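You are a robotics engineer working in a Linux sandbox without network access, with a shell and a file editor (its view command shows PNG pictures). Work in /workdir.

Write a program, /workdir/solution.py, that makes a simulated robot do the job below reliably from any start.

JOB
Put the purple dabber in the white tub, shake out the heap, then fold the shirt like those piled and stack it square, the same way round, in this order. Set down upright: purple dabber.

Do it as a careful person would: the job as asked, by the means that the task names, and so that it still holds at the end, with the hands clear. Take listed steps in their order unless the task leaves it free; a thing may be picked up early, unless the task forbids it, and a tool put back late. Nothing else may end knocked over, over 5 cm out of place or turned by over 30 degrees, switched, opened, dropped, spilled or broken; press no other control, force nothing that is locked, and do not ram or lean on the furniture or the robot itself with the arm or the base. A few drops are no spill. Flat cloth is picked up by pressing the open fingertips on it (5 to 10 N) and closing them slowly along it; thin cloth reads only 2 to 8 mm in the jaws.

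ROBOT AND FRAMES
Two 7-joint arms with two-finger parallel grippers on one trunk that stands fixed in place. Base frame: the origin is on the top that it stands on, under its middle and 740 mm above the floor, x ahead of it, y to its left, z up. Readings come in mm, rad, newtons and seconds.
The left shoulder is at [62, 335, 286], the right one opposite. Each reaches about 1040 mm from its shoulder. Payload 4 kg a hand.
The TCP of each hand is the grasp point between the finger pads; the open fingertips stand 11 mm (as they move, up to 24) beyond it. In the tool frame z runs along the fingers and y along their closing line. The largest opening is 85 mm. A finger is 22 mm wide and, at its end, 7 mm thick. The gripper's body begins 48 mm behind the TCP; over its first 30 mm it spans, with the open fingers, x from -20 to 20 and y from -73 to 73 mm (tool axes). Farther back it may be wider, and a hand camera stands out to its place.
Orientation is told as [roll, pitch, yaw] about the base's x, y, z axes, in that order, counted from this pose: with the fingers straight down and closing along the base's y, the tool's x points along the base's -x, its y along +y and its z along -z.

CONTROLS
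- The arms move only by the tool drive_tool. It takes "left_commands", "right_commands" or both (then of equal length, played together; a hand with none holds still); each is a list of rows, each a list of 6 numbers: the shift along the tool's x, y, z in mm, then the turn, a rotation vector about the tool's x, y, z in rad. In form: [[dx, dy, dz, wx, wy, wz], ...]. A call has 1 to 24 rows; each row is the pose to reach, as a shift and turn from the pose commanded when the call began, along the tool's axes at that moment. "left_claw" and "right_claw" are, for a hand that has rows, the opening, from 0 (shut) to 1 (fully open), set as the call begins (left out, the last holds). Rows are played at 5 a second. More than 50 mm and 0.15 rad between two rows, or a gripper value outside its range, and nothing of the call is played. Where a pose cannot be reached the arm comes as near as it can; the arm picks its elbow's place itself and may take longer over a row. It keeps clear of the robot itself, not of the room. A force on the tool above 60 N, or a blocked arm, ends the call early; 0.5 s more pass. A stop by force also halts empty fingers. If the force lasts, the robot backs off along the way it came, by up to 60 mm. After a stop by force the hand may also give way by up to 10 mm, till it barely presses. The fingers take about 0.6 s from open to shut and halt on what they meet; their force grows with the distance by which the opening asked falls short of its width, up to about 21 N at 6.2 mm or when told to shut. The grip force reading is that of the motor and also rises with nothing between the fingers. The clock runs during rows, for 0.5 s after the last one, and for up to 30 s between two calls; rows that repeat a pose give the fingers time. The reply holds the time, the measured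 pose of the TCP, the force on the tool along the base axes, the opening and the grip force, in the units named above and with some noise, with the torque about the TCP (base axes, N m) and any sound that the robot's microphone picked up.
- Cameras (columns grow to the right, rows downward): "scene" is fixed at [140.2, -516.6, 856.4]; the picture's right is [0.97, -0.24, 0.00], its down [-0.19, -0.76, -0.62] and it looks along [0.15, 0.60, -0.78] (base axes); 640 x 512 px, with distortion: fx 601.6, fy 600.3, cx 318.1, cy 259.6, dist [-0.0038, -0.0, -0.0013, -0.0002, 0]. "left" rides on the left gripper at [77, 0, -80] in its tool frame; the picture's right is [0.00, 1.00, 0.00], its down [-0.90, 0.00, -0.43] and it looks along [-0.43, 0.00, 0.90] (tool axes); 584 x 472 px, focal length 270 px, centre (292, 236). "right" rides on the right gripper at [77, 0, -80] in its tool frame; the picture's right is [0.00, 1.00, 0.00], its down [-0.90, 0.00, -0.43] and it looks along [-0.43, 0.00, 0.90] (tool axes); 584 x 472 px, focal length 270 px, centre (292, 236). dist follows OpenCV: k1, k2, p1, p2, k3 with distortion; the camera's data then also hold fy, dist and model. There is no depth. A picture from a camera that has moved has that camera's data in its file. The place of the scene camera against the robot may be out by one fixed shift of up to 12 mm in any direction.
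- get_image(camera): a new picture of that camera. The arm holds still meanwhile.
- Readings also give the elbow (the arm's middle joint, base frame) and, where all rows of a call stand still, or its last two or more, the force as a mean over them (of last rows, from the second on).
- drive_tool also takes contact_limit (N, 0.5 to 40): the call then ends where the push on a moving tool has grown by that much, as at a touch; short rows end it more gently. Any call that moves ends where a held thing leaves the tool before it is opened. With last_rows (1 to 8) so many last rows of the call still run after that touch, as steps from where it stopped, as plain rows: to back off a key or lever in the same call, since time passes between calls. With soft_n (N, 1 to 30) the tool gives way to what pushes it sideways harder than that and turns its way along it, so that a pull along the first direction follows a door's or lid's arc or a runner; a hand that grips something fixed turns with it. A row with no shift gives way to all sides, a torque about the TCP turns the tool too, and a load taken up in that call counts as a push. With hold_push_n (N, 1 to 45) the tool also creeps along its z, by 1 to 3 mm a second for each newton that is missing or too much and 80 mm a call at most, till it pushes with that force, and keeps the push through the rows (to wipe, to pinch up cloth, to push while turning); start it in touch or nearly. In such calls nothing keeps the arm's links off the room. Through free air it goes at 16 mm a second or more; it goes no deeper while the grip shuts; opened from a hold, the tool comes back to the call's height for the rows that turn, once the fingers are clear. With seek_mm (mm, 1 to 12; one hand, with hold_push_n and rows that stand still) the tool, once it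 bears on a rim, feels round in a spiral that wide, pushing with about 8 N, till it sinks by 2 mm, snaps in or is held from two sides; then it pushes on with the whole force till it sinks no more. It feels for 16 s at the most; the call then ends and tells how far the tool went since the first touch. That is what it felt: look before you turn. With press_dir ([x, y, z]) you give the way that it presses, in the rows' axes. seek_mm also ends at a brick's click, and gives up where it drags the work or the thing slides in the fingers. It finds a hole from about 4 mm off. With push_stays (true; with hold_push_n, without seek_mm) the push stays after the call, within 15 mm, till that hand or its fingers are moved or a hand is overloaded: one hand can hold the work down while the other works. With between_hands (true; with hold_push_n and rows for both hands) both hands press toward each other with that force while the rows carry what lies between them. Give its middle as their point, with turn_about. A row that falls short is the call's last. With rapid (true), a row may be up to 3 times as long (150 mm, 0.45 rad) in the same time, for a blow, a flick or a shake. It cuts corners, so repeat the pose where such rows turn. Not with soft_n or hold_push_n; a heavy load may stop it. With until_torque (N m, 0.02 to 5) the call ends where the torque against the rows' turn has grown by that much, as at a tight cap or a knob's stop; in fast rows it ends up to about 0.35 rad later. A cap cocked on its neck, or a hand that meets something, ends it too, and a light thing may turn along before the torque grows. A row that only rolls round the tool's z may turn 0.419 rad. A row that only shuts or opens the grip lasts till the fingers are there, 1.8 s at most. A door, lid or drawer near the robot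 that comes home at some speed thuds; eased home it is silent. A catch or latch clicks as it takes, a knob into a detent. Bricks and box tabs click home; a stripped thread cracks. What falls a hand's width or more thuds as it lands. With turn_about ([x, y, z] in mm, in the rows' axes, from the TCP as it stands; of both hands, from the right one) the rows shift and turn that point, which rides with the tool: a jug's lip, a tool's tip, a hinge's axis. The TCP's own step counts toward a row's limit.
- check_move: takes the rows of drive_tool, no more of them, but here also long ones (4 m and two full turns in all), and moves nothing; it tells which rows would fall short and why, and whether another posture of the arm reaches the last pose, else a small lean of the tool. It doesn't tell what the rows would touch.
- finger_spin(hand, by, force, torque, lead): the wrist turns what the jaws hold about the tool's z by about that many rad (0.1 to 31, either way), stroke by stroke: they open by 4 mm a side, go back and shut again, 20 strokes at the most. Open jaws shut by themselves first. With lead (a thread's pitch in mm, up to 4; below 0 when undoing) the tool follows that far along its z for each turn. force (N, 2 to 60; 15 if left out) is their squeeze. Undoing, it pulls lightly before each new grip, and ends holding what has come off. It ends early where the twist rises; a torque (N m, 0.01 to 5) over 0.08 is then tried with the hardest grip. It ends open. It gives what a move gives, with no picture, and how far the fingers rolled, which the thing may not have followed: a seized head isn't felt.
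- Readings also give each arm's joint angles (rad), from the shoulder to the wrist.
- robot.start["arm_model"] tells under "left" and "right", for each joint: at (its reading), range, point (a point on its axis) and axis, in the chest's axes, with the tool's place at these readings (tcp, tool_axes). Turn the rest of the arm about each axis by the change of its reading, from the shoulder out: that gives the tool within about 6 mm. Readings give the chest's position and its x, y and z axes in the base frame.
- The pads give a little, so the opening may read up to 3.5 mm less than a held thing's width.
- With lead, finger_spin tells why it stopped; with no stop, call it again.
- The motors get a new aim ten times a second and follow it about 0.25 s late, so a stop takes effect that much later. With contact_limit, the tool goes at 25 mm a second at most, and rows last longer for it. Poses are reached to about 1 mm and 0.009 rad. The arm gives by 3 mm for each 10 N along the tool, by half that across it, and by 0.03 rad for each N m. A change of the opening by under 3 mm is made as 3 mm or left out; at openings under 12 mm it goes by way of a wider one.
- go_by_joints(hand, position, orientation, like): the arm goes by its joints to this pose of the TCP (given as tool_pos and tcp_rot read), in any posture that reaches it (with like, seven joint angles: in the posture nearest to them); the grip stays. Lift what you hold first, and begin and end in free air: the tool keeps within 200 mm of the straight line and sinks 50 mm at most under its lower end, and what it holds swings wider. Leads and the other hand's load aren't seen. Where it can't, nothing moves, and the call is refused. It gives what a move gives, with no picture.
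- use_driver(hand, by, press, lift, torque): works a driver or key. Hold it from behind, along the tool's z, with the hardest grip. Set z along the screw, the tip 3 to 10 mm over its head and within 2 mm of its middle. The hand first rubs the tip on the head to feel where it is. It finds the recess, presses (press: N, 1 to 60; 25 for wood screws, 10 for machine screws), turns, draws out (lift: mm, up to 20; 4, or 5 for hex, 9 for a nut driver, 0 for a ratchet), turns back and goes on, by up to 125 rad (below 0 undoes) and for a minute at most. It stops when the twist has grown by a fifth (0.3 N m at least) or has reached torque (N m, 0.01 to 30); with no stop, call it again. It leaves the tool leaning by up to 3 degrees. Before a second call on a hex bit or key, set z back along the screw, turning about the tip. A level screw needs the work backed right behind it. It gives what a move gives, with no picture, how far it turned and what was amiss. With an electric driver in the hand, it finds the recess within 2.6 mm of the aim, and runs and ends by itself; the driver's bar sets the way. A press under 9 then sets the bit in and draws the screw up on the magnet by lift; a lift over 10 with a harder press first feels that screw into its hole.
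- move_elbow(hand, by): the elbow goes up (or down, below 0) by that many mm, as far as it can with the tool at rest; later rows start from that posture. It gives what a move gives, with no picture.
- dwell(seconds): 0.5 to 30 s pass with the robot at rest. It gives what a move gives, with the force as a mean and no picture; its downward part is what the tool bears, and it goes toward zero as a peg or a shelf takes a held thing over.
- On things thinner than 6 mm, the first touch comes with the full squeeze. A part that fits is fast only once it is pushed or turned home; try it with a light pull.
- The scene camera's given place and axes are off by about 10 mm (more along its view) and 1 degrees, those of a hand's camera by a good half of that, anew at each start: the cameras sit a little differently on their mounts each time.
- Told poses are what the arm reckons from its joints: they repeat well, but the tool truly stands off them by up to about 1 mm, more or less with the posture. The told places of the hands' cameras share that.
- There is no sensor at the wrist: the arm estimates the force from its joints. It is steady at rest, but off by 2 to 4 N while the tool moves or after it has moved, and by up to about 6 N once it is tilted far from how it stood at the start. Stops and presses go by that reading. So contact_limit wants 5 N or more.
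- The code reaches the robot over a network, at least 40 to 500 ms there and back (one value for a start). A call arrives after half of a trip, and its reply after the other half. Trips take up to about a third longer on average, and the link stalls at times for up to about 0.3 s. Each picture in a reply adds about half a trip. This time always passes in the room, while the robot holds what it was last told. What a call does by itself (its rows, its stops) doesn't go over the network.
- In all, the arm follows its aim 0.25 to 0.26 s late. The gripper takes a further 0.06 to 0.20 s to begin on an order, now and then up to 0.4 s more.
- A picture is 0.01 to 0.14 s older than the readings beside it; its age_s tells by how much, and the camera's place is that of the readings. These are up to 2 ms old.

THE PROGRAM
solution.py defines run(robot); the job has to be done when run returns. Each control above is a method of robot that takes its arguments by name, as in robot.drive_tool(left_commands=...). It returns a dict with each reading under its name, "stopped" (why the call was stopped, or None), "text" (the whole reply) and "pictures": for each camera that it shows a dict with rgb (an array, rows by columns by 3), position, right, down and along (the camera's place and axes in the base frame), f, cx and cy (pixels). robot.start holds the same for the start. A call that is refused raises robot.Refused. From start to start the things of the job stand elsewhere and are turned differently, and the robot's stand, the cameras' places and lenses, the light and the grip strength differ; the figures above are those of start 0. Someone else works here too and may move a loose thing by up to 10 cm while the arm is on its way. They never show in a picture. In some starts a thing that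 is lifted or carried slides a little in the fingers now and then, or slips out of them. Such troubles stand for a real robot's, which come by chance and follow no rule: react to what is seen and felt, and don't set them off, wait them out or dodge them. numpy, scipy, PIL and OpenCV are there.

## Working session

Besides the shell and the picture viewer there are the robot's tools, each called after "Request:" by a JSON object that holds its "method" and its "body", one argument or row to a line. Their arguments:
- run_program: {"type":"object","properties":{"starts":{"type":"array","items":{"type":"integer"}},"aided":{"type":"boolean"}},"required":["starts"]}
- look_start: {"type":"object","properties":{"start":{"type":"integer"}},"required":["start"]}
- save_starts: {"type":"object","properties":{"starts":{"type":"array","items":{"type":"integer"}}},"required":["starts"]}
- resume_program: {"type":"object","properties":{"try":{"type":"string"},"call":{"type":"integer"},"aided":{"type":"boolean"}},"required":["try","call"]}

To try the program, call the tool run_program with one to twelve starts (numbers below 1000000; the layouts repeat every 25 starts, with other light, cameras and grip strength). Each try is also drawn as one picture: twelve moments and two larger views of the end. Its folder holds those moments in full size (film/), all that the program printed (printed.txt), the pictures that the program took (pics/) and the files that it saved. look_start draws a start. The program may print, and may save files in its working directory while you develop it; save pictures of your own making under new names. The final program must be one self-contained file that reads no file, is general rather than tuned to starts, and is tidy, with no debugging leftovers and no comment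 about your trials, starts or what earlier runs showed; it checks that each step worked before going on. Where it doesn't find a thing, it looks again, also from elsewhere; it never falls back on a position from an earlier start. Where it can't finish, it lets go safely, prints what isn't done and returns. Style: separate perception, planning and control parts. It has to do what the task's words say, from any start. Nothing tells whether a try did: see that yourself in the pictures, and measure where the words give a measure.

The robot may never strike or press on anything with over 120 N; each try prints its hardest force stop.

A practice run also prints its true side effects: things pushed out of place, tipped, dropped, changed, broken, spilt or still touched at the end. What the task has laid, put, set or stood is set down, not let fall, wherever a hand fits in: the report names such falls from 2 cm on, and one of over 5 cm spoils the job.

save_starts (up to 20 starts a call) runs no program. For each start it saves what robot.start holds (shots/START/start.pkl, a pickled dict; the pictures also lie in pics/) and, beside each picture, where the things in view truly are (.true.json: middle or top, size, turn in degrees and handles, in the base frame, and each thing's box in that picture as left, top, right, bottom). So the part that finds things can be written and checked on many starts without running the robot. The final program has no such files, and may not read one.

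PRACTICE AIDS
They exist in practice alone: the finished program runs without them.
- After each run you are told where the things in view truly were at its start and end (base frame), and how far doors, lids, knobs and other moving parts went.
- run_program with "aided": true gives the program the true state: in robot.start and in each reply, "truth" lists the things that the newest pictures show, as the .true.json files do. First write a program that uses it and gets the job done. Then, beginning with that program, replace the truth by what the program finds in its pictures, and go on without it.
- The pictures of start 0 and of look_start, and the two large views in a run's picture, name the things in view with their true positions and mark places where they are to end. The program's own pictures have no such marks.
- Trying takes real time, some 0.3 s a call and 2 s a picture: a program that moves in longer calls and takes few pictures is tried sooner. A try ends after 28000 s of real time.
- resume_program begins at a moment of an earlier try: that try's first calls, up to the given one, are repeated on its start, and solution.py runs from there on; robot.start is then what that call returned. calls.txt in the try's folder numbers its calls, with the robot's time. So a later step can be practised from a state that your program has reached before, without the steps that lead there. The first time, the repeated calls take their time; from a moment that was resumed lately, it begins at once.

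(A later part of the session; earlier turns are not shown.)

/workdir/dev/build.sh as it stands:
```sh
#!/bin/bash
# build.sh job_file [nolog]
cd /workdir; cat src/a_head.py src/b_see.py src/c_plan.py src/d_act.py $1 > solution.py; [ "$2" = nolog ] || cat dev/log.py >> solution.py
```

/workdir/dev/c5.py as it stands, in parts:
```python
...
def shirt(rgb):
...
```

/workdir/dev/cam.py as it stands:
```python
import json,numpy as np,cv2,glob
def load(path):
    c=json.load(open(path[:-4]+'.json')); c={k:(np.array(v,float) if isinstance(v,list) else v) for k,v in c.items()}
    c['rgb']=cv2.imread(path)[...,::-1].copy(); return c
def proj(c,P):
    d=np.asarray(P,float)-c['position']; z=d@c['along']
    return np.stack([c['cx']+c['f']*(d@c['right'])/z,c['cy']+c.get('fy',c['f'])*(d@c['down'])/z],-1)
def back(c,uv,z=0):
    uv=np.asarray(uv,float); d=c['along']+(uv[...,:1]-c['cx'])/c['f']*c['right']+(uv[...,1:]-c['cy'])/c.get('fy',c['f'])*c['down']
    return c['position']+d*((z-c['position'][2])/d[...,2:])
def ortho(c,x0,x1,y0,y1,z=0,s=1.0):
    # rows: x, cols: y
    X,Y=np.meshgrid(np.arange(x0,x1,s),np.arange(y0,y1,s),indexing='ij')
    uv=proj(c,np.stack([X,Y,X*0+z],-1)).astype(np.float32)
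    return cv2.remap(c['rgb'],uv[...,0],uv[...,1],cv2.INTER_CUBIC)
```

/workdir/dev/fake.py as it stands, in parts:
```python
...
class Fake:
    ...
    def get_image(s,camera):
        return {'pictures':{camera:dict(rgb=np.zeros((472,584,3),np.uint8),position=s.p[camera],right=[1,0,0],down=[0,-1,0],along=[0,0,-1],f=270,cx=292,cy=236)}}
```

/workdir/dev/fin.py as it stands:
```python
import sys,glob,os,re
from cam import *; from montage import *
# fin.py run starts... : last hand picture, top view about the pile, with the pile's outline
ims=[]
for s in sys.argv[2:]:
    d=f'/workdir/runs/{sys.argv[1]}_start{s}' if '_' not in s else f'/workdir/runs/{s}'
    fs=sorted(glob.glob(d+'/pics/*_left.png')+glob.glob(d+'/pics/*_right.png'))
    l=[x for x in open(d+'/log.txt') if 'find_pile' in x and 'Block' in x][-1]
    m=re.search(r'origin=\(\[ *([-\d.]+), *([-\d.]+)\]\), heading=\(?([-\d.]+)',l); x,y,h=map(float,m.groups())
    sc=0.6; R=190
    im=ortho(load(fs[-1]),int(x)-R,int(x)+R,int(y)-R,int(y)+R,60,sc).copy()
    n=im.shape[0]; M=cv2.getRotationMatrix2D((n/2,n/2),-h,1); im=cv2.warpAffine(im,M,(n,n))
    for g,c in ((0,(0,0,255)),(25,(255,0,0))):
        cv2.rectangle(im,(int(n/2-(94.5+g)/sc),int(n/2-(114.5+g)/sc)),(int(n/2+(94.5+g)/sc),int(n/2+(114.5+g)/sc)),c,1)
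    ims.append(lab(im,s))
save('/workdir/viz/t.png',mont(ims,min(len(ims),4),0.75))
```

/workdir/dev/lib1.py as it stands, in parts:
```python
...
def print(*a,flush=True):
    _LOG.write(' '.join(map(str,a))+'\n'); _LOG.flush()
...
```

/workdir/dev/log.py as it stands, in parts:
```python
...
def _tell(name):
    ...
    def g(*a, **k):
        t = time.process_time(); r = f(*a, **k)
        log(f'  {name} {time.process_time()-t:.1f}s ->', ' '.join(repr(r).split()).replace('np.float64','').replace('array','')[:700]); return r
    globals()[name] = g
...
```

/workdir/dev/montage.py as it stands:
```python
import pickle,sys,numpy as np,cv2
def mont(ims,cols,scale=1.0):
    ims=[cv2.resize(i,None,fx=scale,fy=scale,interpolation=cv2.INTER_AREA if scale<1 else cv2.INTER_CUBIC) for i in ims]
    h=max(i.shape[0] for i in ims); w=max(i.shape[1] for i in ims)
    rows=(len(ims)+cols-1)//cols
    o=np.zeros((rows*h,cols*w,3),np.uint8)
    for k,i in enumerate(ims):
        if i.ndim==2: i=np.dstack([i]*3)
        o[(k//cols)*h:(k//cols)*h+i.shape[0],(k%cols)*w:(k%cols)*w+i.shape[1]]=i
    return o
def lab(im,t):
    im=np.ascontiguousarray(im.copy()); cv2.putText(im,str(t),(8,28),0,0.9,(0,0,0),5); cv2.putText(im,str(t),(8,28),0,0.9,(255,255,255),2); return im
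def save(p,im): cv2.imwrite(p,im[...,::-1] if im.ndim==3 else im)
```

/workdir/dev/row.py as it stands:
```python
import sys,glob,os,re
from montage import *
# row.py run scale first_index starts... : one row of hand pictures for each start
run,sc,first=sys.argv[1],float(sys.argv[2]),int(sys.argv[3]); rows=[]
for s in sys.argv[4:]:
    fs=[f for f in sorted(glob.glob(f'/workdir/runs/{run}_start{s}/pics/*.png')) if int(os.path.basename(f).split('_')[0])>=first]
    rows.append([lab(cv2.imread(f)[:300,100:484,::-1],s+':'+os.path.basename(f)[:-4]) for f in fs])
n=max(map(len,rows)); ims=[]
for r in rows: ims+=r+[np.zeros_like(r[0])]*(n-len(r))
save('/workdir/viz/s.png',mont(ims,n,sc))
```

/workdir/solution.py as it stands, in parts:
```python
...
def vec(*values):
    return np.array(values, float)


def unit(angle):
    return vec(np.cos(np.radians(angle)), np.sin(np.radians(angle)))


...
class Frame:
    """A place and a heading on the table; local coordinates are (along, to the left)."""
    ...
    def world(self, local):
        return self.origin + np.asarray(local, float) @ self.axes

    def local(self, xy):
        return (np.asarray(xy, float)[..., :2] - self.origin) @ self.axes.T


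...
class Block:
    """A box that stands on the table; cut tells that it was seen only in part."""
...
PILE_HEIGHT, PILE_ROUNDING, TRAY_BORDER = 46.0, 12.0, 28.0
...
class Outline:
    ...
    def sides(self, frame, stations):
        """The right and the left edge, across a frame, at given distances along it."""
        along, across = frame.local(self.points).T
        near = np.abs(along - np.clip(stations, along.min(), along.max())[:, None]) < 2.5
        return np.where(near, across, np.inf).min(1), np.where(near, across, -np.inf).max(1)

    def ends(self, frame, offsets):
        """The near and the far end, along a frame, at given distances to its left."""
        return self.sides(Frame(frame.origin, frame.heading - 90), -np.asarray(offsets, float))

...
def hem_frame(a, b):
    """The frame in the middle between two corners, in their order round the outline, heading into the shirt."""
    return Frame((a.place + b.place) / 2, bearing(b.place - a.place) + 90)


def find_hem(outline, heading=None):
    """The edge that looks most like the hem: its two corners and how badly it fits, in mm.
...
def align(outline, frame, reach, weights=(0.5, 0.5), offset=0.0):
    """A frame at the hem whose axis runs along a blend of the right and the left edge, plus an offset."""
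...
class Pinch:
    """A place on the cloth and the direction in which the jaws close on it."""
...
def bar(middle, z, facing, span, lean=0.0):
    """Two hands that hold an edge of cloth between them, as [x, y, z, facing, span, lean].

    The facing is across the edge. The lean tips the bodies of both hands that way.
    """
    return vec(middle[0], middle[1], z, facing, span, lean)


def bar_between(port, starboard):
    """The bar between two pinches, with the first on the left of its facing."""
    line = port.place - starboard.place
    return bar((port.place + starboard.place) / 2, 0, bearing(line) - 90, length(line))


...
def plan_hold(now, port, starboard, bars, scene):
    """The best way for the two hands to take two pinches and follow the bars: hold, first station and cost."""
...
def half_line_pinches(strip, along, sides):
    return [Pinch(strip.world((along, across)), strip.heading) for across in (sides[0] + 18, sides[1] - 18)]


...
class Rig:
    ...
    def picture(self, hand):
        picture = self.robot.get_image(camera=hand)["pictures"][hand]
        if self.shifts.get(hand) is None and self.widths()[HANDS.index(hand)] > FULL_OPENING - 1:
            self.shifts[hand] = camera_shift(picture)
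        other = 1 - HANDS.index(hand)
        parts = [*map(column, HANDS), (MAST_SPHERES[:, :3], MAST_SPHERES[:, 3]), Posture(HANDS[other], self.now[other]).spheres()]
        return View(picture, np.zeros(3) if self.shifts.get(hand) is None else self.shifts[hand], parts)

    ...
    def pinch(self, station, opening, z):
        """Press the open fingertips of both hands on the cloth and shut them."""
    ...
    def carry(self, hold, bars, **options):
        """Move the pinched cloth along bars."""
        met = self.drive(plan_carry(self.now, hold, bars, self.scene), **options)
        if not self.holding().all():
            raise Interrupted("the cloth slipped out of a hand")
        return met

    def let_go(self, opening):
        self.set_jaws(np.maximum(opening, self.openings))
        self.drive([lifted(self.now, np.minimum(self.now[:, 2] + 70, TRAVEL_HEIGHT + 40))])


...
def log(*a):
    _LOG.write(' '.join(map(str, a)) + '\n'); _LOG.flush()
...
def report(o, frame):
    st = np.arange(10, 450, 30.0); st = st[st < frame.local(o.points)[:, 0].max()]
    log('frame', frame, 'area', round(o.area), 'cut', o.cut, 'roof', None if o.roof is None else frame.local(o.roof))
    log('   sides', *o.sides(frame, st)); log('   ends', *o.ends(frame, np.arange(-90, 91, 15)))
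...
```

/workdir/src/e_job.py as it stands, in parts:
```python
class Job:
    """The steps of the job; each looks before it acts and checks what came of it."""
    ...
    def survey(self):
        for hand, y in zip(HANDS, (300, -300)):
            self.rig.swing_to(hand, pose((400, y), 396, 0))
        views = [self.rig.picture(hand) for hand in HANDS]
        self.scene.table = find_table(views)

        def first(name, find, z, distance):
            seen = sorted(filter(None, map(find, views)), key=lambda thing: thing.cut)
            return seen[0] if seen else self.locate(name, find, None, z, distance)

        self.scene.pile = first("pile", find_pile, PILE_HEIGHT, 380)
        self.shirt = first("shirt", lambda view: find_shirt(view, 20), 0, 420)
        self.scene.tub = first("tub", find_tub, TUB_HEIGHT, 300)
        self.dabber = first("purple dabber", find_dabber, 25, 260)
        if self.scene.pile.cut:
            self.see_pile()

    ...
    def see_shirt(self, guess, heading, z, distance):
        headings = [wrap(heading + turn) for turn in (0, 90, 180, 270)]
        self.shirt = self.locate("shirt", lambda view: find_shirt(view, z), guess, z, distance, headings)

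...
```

```bash
cd /workdir; cat > dev/x3.py <<'E'


def run(robot):
    job = Job(robot); rig, scene = job.rig, job.scene
    scene.table = Block(Frame(vec(0, 220), 0), (1120, 1344), 0)
    scene.tub = Block(Frame(vec(446, -308), 24), (115, 115), 40)
    scene.pile = pile = Block(Frame(vec(319, 389), -1.3), (227, 189), 46)
    job.see_shirt(vec(290, 30), 266, 3, 560)
    *corners, misfit = find_hem(job.shirt, 266)
    frame = align(job.shirt, hem_frame(*corners), 230); report(job.shirt, frame)
    along = frame.local(job.shirt.points)[:, 0].max() - pile.size[0]
    r, l = np.ravel(job.shirt.sides(frame, vec(along)))
    pinches = half_line_pinches(frame, along, (r + 4, l - 4))
    start = bar_between(*pinches); m, facing, span = start[:2], start[3], start[4] + 3
    bars = [bar(m + out * unit(facing), z, facing, span, lean) for out, z, lean in (
        (-10, 25, 0), (-180, 205, 0), (-195, 200, 0), (-120, 125, 10), (-40, 50, 25), (8, 16, 30))]
    hold, station, _ = plan_hold(rig.now, *pinches, bars[1::4], scene)
    rig.pinch(station, 38, 0)
    rig.carry(hold, [start, *bars], step=32)
    rig.let_go(44)
    job.see_shirt(frame.world((310, 0)), frame.heading, 6, 420)
    frame = align(job.shirt, Frame(frame.world((along, 0)), frame.heading), 90); report(job.shirt, frame)
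    side = 1
    pinches = [Pinch(frame.world((a, side * 90)), frame.heading + 90) for a in (24, 176)][::side]
    start = bar_between(*pinches); m, facing, span = start[:2], start[3], start[4] + 3
    lift = [bar(m + out * unit(facing), z, facing, span) for out, z in ((-10, 25), (-200, 220), (-230, 360))]
    top = Frame(pile.frame.world((pile.size[0] / 2, 0)), pile.frame.heading + 180)
    goal, facing = top.world((100, side * 92)), top.heading + 90 * side
    lay = [bar(goal + out * unit(facing), pile.top + z, facing, span, lean) for out, z, lean in (
        (-50, 310, 0), (-100, 262, 0), (-135, 225, 0), (-195, 175, 0), (-150, 150, 0), (-110, 115, 5), (-30, 45, 20), (10, 18, 25))]
    hold, station, cost = plan_hold(rig.now, *pinches, [lift[-1], lay[0], lay[3], lay[-1]], scene); log('hold', hold, station, cost)
    rig.pinch(station, 42, 1)
    rig.carry(hold, [start, *lift], step=38); rig.picture('left'); rig.picture('right')
    rig.carry(hold, [lift[-1], lay[0]], step=38); rig.picture('left')
    rig.carry(hold, lay[:4], step=25); rig.picture('left'); rig.picture('right')
    rig.carry(hold, lay[3:], step=25)
    rig.let_go(47)
    job.see_shirt(pile.place, pile.frame.heading, PILE_HEIGHT + 20, 420)
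    report(job.shirt, top); log('find_pile', 'Block(frame=Frame(origin=([319., 389.]), heading=-1.3')
E
sed '/^def run(robot)/,$d' src/e_job.py > /tmp/job.py; cat dev/x3.py >> /tmp/job.py; dev/build.sh /tmp/job.py; python3 -c "import ast;ast.parse(open('solution.py').read())"
```

```text
(no output)
```

Request:
{"method": "resume_program", "body": {
  "try": "026_start5",
  "call": 57,
  "aided": true
}}

```text
start 5: the program ran to its end; ended at 194 s after 34 calls; force stops 0; side effects: none; picture: runs/027_start5/film.png
truly, at the start (base frame, mm): purple dabber middle [441.0, 229.0, 25.0], turned 95.0 degrees; dabber tub top [449.0, -309.0, 4.0], turned 114.0 degrees; yellow painting shirt middle [204.0, -189.0, 32.0], its own corners (two of the hem, then the upper outer ends) [[228.0, -147.0, 1.0], [215.0, -211.0, 1.0], [207.0, -278.0, 1.0], [174.0, -123.0, 1.0]], the middle of its top edge [204.0, -231.0, 34.0], 19% lying open; white tub middle [449.0, -309.0, 20.0], turned 114.0 degrees; orange dabber middle [408.0, -293.0, 29.0], turned 114.0 degrees
truly, at the end (base frame, mm): purple dabber middle [461.0, -316.0, 29.0], turned 95.0 degrees; dabber tub top [449.0, -309.0, 4.0], turned 114.0 degrees; yellow painting shirt middle [327.0, 366.0, 58.0], its own corners (two of the hem, then the upper outer ends) [[267.0, 362.0, 50.0], [241.0, 424.0, 52.0], [266.0, 370.0, 47.0], [342.0, 409.0, 66.0]], the middle of its top edge [206.0, 336.0, 47.0], 30% lying open; orange dabber middle [408.0, -293.0, 29.0], turned 114.0 degrees; folded blue painting shirt middle [319.0, 386.0, 35.0], turned 89.0 degrees; folded red painting shirt middle [312.0, 387.0, 14.0], turned 88.0 degrees; white tub middle [449.0, -309.0, 20.0], turned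 114.0 degrees; shirt tray middle [316.0, 385.0, 7.0], turned 88.0 degrees
```

```bash
cd /workdir/dev; grep -v '^  find\|^  camera' ../runs/027_start5/log.txt | sed 's/np.float64//g; s/array//g' | cut -c1-260 | grep -v 'travel\|let_go'; cat > last.py <<'E'
import sys,glob,os
from montage import *
d=sorted(glob.glob(f'/workdir/runs/{sys.argv[1]}*'))[-1]; n=int(sys.argv[2]); cols=int(sys.argv[3]); sc=float(sys.argv[4])
fs=sorted(glob.glob(d+'/pics/*.png'))[-n:]
save('/workdir/viz/s.png',mont([lab(cv2.resize(cv2.imread(f)[...,::-1],(584,472)),os.path.basename(f)[:-4]) for f in fs],cols,sc))
E
python3 last.py 027 8 4 0.8
```

```text
#2 picture<look<locate<see_shirt get_image {'camera': 'left'}
   truth {'centre': [290, 13, 6], 'corners': [[452, -142, 10], [461, 215, 2], [162, 227, 3], [103, -112, 26]], 'top_z': 32, 'own_corners': [[461, 215, 2], [167, 219, 2], [107, -57, 1], [469, -78, 6]], 'lies_open': 0.89, 'neck': [273, -180, 4]}
frame Frame(origin=([304., 241.]), heading=(265.97760681008253)) area 132923 cut False roof [290. -17.]
   sides [-118. -157. -159. -156. -158. -158. -158. -158. -157. -174. -186. -194. -179. -118.] [157. 159. 158. 157. 156. 157. 158. 159. 174. 184. 196. 188. 168.  86.]
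   ends [ 4.  3.  2.  2.  2. -0.  0. -2. -2. -2. -2. -2. -4.] [410. 414. 428. 424. 417. 414. 414. 416. 418. 425. 416. 407. 397.]
#6 pinch<run<run t=138.6 (432s cpu 1) L(426 29 25) w38.0 F(-2 1 7) e31 R(157 51 25) w38.4 F(1 0 0) e52  
#7 set_jaws<pinch<run t=141.2 (446s cpu 1) L(426 29 26) w3.6 F(-2 2 10) e31 R(157 51 26) w3.2 F(0 1 4) e52  
#8 carry<run<run t=145.9 (480s cpu 1) L(428 49 38) w3.2 F(-2 2 1) e145 R(158 70 39) w3.2 F(2 -2 0) e69  
#13 picture<look<locate<see_shirt get_image {'camera': 'left'}
   truth {'centre': [287, -38, 8], 'corners': [[455, 47, 23], [134, 75, 17], [95, -83, 28], [470, -117, 19]], 'top_z': 30, 'own_corners': [[430, -113, 5], [146, -77, 2], [123, -54, 1], [471, -66, 6]], 'lies_open': 0.51, 'neck': [274, -161, 2]}
#15 picture<look<locate<see_shirt get_image {'camera': 'left'}
   truth {'centre': [287, -38, 8], 'corners': [[455, 47, 23], [134, 75, 17], [95, -83, 28], [470, -117, 19]], 'top_z': 30, 'own_corners': [[430, -113, 5], [146, -77, 2], [123, -54, 1], [471, -66, 6]], 'lies_open': 0.51, 'neck': [274, -161, 2]}
frame Frame(origin=([294.,  67.]), heading=(257.72174008821685)) area 76616 cut False roof [102.  -3.]
   sides [ -90. -165. -158. -164. -173. -179. -177. -114.] [161. 173. 198. 214. 211. 188. 132.  86.]
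   ends [12.  9.  8.  5.  4.  1.  0. -3. -4. -5. -6. -7. -9.] [228. 232. 235. 237. 246. 243. 233. 229. 227. 226. 227. 232. 217.]
hold Hold(side=1, turns=([0., 0.])) [[ 377.   24.    0.   78.    0.    2.]
 [ 345. -124.    0.   78.   -1.   -3.]] 7.535930034334641
#18 pinch<run<run t=163.8 (507s cpu 2) L(378 25 26) w42.0 F(-1 2 8) e41 R(346 -124 26) w42.0 F(0 -0 3) e49  
#19 set_jaws<pinch<run t=169.3 (568s cpu 2) L(379 23 28) w7.2 F(-1 1 11) e40 R(347 -123 28) w6.8 F(1 -1 8) e49  
#20 carry<run<run t=173.5 (614s cpu 3) L(156 75 384) w6.1 F(-2 -0 0) e14 R(125 -77 386) w6.8 F(0 0 -2) e29  
#21 picture<run<run<<module> get_image {'camera': 'left'}
   truth {'centre': [135, -3, 263], 'corners': [[201, 90, 315], [146, 103, 329], [83, -130, 266], [95, -133, 277]], 'top_z': 381, 'own_corners': [[137, -65, 286], [122, -88, 148], [104, -54, 69], [174, -3, 229]], 'lies_open': 0.11, 'neck': [102, -121, 314]}
#22 picture<run<run<<module> get_image {'camera': 'right'}
   truth {'centre': [134, -3, 263], 'corners': [[201, 90, 315], [146, 103, 329], [81, -130, 266], [93, -132, 277]], 'top_z': 381, 'own_corners': [[137, -65, 286], [119, -87, 148], [99, -53, 70], [173, -3, 229]], 'lies_open': 0.11, 'neck': [101, -121, 314]}
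#23 carry<run<run t=178.9 (651s cpu 3) L(410 345 381) w6.1 F(-1 1 -2) e1 R(256 341 384) w6.5 F(0 -1 -0) e36  
#24 picture<run<run<<module> get_image {'camera': 'left'}
   truth {'centre': [327, 353, 260], 'corners': [[442, 352, 357], [192, 375, 269], [190, 366, 272], [432, 301, 313]], 'top_z': 379, 'own_corners': [[265, 340, 284], [238, 352, 148], [265, 386, 70], [336, 317, 226]], 'lies_open': 0.12, 'neck': [208, 360, 315]}
#25 carry<run<run t=181.6 (671s cpu 3) L(413 490 246) w6.1 F(-2 -0 -0) e20 R(259 482 246) w6.5 F(-3 -2 -0) e34  
#26 picture<run<run<<module> get_image {'camera': 'left'}
   truth {'centre': [329, 478, 138], 'corners': [[445, 497, 222], [200, 532, 134], [263, 365, 50], [435, 446, 177]], 'top_z': 244, 'own_corners': [[268, 483, 150], [241, 428, 57], [266, 370, 47], [338, 457, 93]], 'lies_open': 0.18, 'neck': [211, 517, 185]}
#27 picture<run<run<<module> get_image {'camera': 'right'}
   truth {'centre': [329, 478, 138], 'corners': [[445, 497, 222], [202, 535, 133], [263, 365, 50], [435, 446, 177]], 'top_z': 244, 'own_corners': [[268, 484, 150], [241, 428, 57], [266, 370, 47], [338, 457, 93]], 'lies_open': 0.18, 'neck': [212, 520, 185]}
#28 carry<run<run t=186.1 (709s cpu 3) L(408 275 87) w6.1 F(-2 1 -0) e51 R(254 278 87) w6.5 F(0 1 -0) e67  
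#34 picture<look<locate<see_shirt get_image {'camera': 'left'}
   truth {'centre': [327, 366, 58], 'corners': [[441, 279, 50], [408, 441, 75], [212, 466, 65], [201, 282, 47]], 'top_z': 88, 'own_corners': [[267, 362, 50], [241, 424, 52], [266, 370, 47], [342, 409, 66]], 'lies_open': 0.3, 'neck': [206, 336, 47]}
frame Frame(origin=([432., 386.]), heading=178.7) area 41862 cut False roof [107.  32.]
   sides [-36. -57. -70. -73. -73. -72. -72. -72.] [116. 117. 118. 116. 116. 119. 117. 111.]
   ends [58. 58. 44. 19.  8.  7.  6.  6.  5.  3.  1. -1. -1.] [225. 225. 233. 239. 238. 238. 240. 242. 234. 228. 225. 222. 222.]
find_pile Block(frame=Frame(origin=([319., 389.]), heading=-1.3
```

View /workdir/viz/s.png

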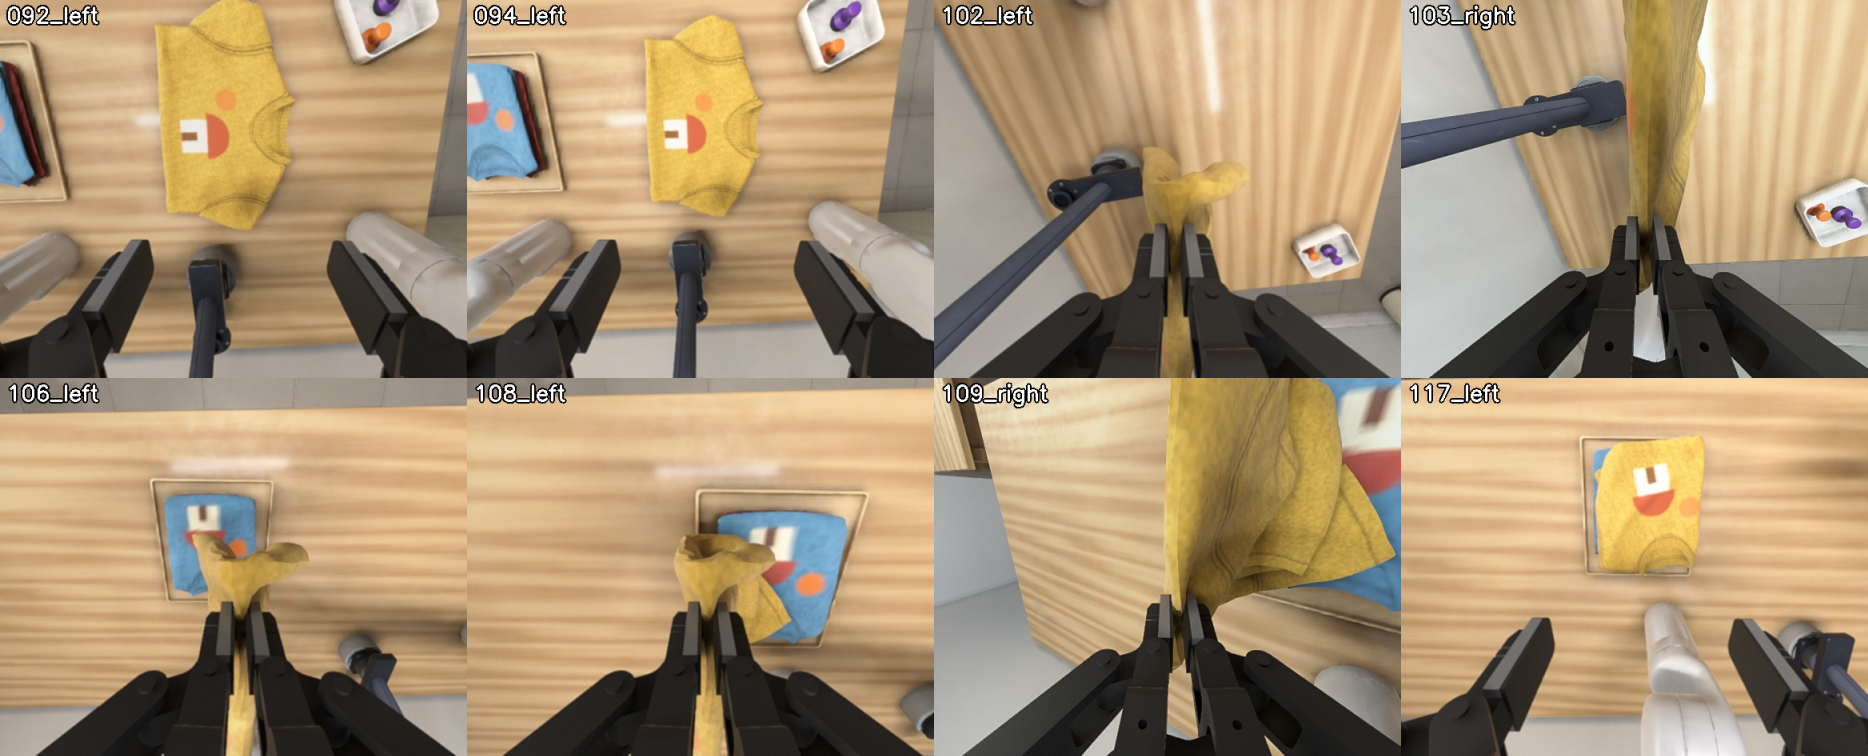

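```bash
cd /workdir; cat > dev/xhead.py <<'E'


def setup(robot):
    job = Job(robot); rig, scene = job.rig, job.scene
    scene.table = Block(Frame(vec(0, 220), 0), (1120, 1344), 0)
    scene.tub = Block(Frame(vec(446, -308), 24), (115, 115), 40)
    scene.pile = Block(Frame(vec(319, 389), -1.3), (227, 189), 46)
    log('find_pile', 'Block(frame=Frame(origin=([319., 389.]), heading=-1.3')
    return job, rig, scene, scene.pile


def square_up(outline, frame):
    for _ in range(2):
        offsets = np.arange(-120, 121, 10.0)
        slope, start = stats.theilslopes(outline.ends(frame, offsets)[0], offsets)[:2]
        frame = Frame(frame.world((start, 0)), frame.heading - np.degrees(np.arctan(slope)))
        frame.origin = frame.world((0, np.median(np.mean(outline.sides(frame, np.arange(20, 220, 10.0)), 0))))
    return frame
E
cat > dev/x3.py <<'E'


def run(robot):
    job, rig, scene, pile = setup(robot)
    job.see_shirt(vec(287, -45), 266, 8, 480)
    frame = square_up(job.shirt, Frame(vec(294, 67), 266)); report(job.shirt, frame)
    side = 1
    pinches = [Pinch(frame.world((a, side * 88)), frame.heading + 90) for a in (20, 176)][::side]
    start = bar_between(*pinches); m, facing, span = start[:2], start[3], start[4] + 3
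    lift = [bar(m + out * unit(facing), z, facing, span) for out, z in ((-10, 25), (-200, 220), (-170, 360))]
    top = Frame(pile.frame.world((pile.size[0] / 2, 0)), pile.frame.heading + 180)
    goal, facing = top.world((96, side * 94)), top.heading + 90 * side
    lay = [bar(goal + out * unit(facing), pile.top + z, facing, span, lean) for out, z, lean in (
        (-60, 315, 0), (-115, 262, 0), (-150, 225, 0), (-210, 175, 0), (-165, 150, 0), (-125, 115, 5), (-50, 45, 20), (-12, 18, 25))]
    hold, station, cost = plan_hold(rig.now, *pinches, [lift[-1], lay[0], lay[3], lay[-1]], scene); log('hold', hold, station, cost)
    rig.pinch(station, 40, 1)
    rig.carry(hold, [start, *lift, lay[0]], step=38)
    rig.carry(hold, lay[:4], step=25); rig.picture('left')
    rig.carry(hold, lay[3:6], step=25); rig.picture('left')
    rig.carry(hold, lay[5:], step=25)
    rig.let_go(47)
    job.see_shirt(pile.place, pile.frame.heading, PILE_HEIGHT + 20, 420)
    report(job.shirt, top)
    robot.get_image(camera='scene')
E
cat > dev/xb.sh <<'E'
cd /workdir; sed '/^def run(robot)/,$d' src/e_job.py > /tmp/job.py; cat dev/xhead.py $1 >> /tmp/job.py; dev/build.sh /tmp/job.py; python3 -c "import ast;ast.parse(open('solution.py').read())"; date
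E
cat > dev/lg.sh <<'E'
grep -v '^  find\|^  camera\|^find_pile' /workdir/runs/$1*/log.txt | sed 's/np.float64//g; s/array//g' | grep -v 'travel\|let_go\|get_image' | cut -c1-260
E
bash dev/xb.sh dev/x3.py; tail -22 runs/027_start5/calls.txt | head -3
```

```text
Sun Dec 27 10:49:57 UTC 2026
70 154.6 s get_image
71 156.3 s drive_tool
72 156.3 s get_image
```

Request:
{"method": "resume_program", "body": {
  "try": "027_start5",
  "call": 72,
  "aided": true
}}

```text
start 5: the program ran to its end; ended at 197 s after 21 calls; force stops 0; side effects: none; picture: runs/028_start5/film.png
truly, at the start (base frame, mm): purple dabber middle [441.0, 229.0, 25.0], turned 95.0 degrees; dabber tub top [449.0, -309.0, 4.0], turned 114.0 degrees; yellow painting shirt middle [204.0, -189.0, 32.0], its own corners (two of the hem, then the upper outer ends) [[228.0, -147.0, 1.0], [215.0, -211.0, 1.0], [207.0, -278.0, 1.0], [174.0, -123.0, 1.0]], the middle of its top edge [204.0, -231.0, 34.0], 19% lying open; white tub middle [449.0, -309.0, 20.0], turned 114.0 degrees; orange dabber middle [408.0, -293.0, 29.0], turned 114.0 degrees
truly, at the end (base frame, mm): purple dabber middle [461.0, -316.0, 29.0], turned 95.0 degrees; dabber tub top [449.0, -309.0, 4.0], turned 114.0 degrees; yellow painting shirt middle [329.0, 389.0, 59.0], its own corners (two of the hem, then the upper outer ends) [[254.0, 375.0, 54.0], [256.0, 419.0, 51.0], [296.0, 368.0, 47.0], [308.0, 402.0, 56.0]], the middle of its top edge [207.0, 378.0, 47.0], 30% lying open; orange dabber middle [408.0, -293.0, 29.0], turned 114.0 degrees; folded blue painting shirt middle [319.0, 386.0, 35.0], turned 89.0 degrees; folded red painting shirt middle [312.0, 387.0, 14.0], turned 88.0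 degrees; white tub middle [449.0, -309.0, 20.0], turned 114.0 degrees; shirt tray middle [316.0, 385.0, 7.0], turned 88.0 degrees
```

```bash
cd /workdir/dev; bash lg.sh 028; python3 fin.py 028 5; python3 last.py 028 4 4 0.8; python3 - <<'E'
import cv2,numpy as np
a=cv2.imread('/workdir/viz/s.png'); b=cv2.imread('/workdir/viz/t.png'); b=cv2.resize(b,(a.shape[0],)*2); cv2.imwrite('/workdir/viz/s.png',np.hstack([a,b]))
E
```

```text
   truth {'centre': [287, -38, 8], 'corners': [[455, 47, 23], [134, 75, 17], [95, -83, 28], [470, -117, 19]], 'top_z': 30, 'own_corners': [[430, -113, 5], [146, -77, 2], [123, -54, 1], [471, -66, 6]], 'lies_open': 0.51, 'neck': [274, -161, 2]}
frame Frame(origin=([292.,  66.]), heading=(264.5720662938205)) area 76116 cut False roof [100. -13.]
   sides [-166. -162. -168. -180. -192. -196. -165. -101.] [163. 160. 174. 193. 202. 194. 146.  76.]
   ends [ 1.  1. -1.  0. -1. -1. -2. -1. -0.  0. -1. -0.  0.] [223. 228. 236. 240. 233. 229. 228. 228. 231. 236. 230. 221. 213.]
hold Hold(side=1, turns=([0., 0.])) [[ 378.   38.    0.   85.    0.    1.]
 [ 363. -118.    0.   85.   -0.   -2.]] 7.91345696418959
#5 pinch<run<run t=165.5 (116s cpu 1) L(378 38 26) w41.2 F(-2 2 11) e37 R(363 -120 26) w40.1 F(-0 1 9) e55  
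#6 set_jaws<pinch<run t=171.1 (178s cpu 1) L(379 38 28) w5.5 F(-2 0 13) e37 R(364 -119 28) w6.8 F(0 1 11) e55  
#7 carry<run<run t=174.9 (205s cpu 1) L(230 85 385) w4.4 F(-2 1 0) e2 R(195 -71 384) w6.8 F(1 -0 -1) e20  
#8 carry<run<run t=178.8 (228s cpu 1) L(415 353 385) w4.4 F(-1 0 0) e8 R(253 348 382) w6.1 F(-0 0 -1) e33  
#9 carry<run<run t=181.7 (245s cpu 1) L(417 504 245) w4.4 F(-1 -0 -0) e33 R(256 492 240) w6.1 F(-2 -2 -1) e31  
   truth {'centre': [330, 489, 130], 'corners': [[430, 527, 132], [204, 539, 104], [292, 363, 50], [380, 414, 47]], 'top_z': 236, 'own_corners': [[263, 504, 150], [258, 430, 62], [296, 368, 47], [312, 466, 89]], 'lies_open': 0.18, 'neck': [211, 526, 159]}
#11 carry<run<run t=184.3 (263s cpu 1) L(416 416 185) w4.4 F(-1 1 -1) e30 R(255 412 182) w6.1 F(0 1 -0) e45  
   truth {'centre': [329, 445, 90], 'corners': [[426, 389, 98], [422, 517, 83], [201, 494, 75], [221, 421, 170]], 'top_z': 176, 'own_corners': [[258, 428, 91], [257, 427, 58], [296, 368, 47], [313, 441, 61]], 'lies_open': 0.19, 'neck': [205, 456, 102]}
#13 carry<run<run t=186.7 (283s cpu 1) L(413 295 86) w4.4 F(0 1 2) e73 R(253 295 84) w6.1 F(1 -1 1) e66  
   truth {'centre': [329, 389, 59], 'corners': [[433, 302, 58], [424, 471, 72], [218, 482, 57], [218, 294, 65]], 'top_z': 87, 'own_corners': [[254, 375, 54], [256, 419, 51], [296, 368, 47], [308, 402, 56]], 'lies_open': 0.3, 'neck': [207, 378, 47]}
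frame Frame(origin=([432., 386.]), heading=178.7) area 41585 cut False roof [101.   2.]
   sides [-82. -87. -91. -93. -93. -92. -93. -82.] [89. 94. 94. 95. 97. 99. 99. 95.]
   ends [43.  1. -1. -0.  1.  4.  5.  5.  5.  5.  5.  2. 10.] [211. 222. 226. 229. 237. 232. 227. 225. 225. 227. 233. 228. 222.]
   truth {'centre': [329, 389, 59], 'corners': [[433, 302, 58], [424, 471, 72], [218, 482, 57], [218, 294, 65]], 'top_z': 87, 'own_corners': [[254, 375, 54], [256, 419, 51], [296, 368, 47], [308, 402, 56]], 'lies_open': 0.3, 'neck': [207, 378, 47]}
```

View /workdir/viz/s.png

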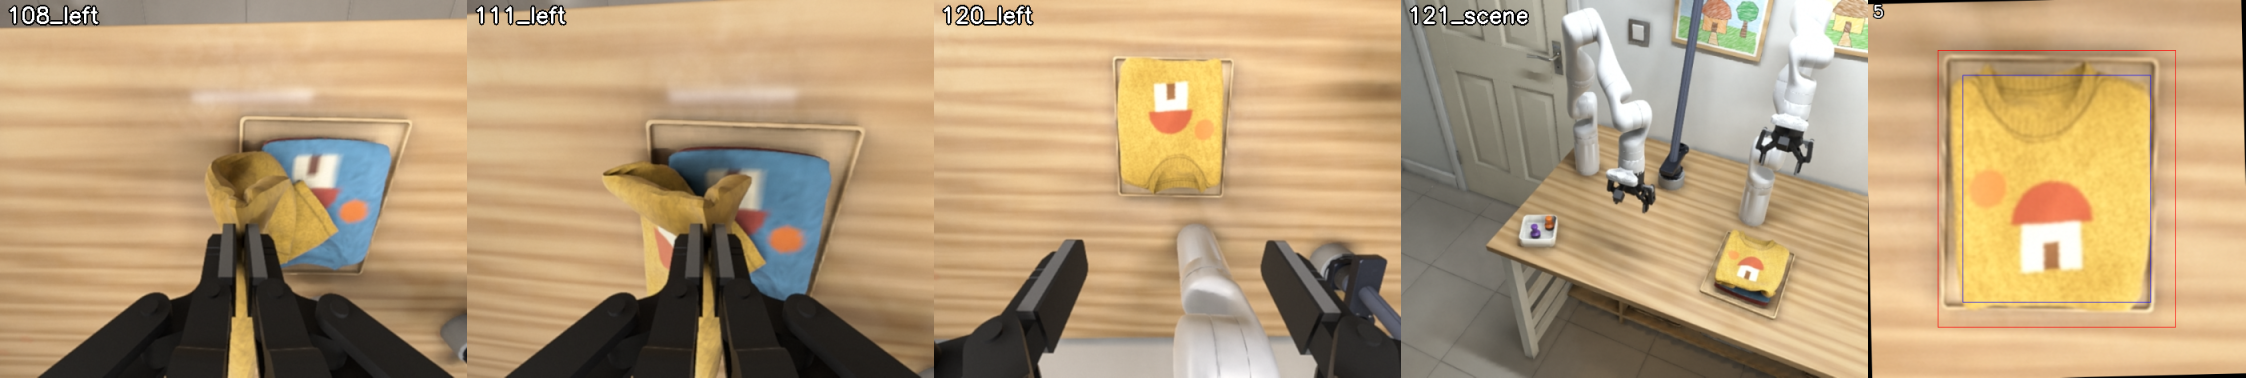

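```bash
cd /workdir/dev; python3 - <<'E'
import cv2,numpy as np,glob
d='/workdir/runs/028_start5/'
a=cv2.imread(d+'pics/121_scene.png')[270:450,380:570]; b=cv2.imread(d+'pics/120_left.png')[55:260,205:400]
f=cv2.imread(d+'film.png'); print(f.shape)
cv2.imwrite('/workdir/viz/s.png',np.hstack([cv2.resize(x,(int(x.shape[1]*640/x.shape[0]),640),interpolation=cv2.INTER_CUBIC) for x in (a,b,f[f.shape[0]*3//5:])]))
E
```

```text
(1000, 1280, 3)
```

View /workdir/viz/s.png

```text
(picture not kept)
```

```bash
cd /workdir/dev; python3 row.py 026 0.62 28 0 7 14 13 20 22; for s in 13 20 22; do echo == $s; grep '^hem\|^trouble\|^frame' ../runs/026_start$s/log.txt | sed 's/np.float64//g; s/array//g; s/Corner(place=//g; s/\([0-9]\.[0-9]\)[0-9]*/\1/g' | cut -c1-220; done
```

```text
== 13
hem [([ 110., -178.]), outward=(-167.3), angle=(136.5)), ([ 233., -275.]), outward=(-106.7), angle=(93.3))] 55.8 roof None area 27985.4
hem [([368., 251.]), outward=(74.5), angle=(100.2)), ([103., 112.]), outward=(-200.0), angle=(104.1))] 4.2 roof None area 80790.4
trouble an arm fell short of its pose
hem [([138., 240.]), outward=(-160.7), angle=(125.2)), ([156.,  44.]), outward=(-143.4), angle=(128.2))] 31.6 roof None area 50935.1
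trouble an arm fell short of its pose
hem [([140., 248.]), outward=(-160.6), angle=(124.4)), ([158.,  46.]), outward=(-132.6), angle=(113.0))] 31.4 roof None area 51348.3
hem [([195., 157.]), outward=(-144.2), angle=(137.5)), ([495.,  28.]), outward=(-51.3), angle=(108.2))] 28.1 roof None area 59233.1
== 20
trouble the dabber is not under the hand
hem [([ 126., -156.]), outward=(-203.7), angle=(135.6)), ([ 180., -308.]), outward=(-134.6), angle=(93.4))] 55.9 roof None area 28053.7
hem [([385., 201.]), outward=(78.3), angle=(97.7)), ([125.,  53.]), outward=(-195.6), angle=(104.3))] 4.1 roof None area 79403.6
trouble an arm fell short of its pose
hem [([213., 128.]), outward=(-215.3), angle=(125.4)), ([ 184., -167.]), outward=(-135.5), angle=(87.7))] 23.9 roof None area 48519.8
hem [([398., 133.]), outward=(83.4), angle=(137.4)), ([122.,  10.]), outward=(-186.6), angle=(104.1))] 24.4 roof None area 73498.7
hem [([447., 185.]), outward=(48.9), angle=(101.9)), ([136., 163.]), outward=(-223.8), angle=(105.9))] 4.6 roof None area 78248.3
== 22
hem [([ 100., -160.]), outward=(-162.8), angle=(137.6)), ([ 236., -241.]), outward=(-99.8), angle=(88.5))] 55.8 roof None area 28035.3
hem [([133., -17.]), outward=(-129.9), angle=(110.5)), ([432., -15.]), outward=(-44.5), angle=(104.0))] 5.1 roof None area 79059.4
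hem [([ 173., -140.]), outward=(-130.5), angle=(114.7)), ([478., -78.]), outward=(-18.3), angle=(130.1))] 15.2 roof [295. 147.] area 131313.9
hem [([ 164., -147.]), outward=(-140.3), angle=(127.1)), ([476., -84.]), outward=(-16.3), angle=(125.0))] 21.8 roof [296. 128.] area 130764.3
hem [([ 181., -151.]), outward=(-125.9), angle=(138.2)), ([476., -96.]), outward=(-20.0), angle=(126.3))] 14.7 roof [302. 117.] area 126848.1
```

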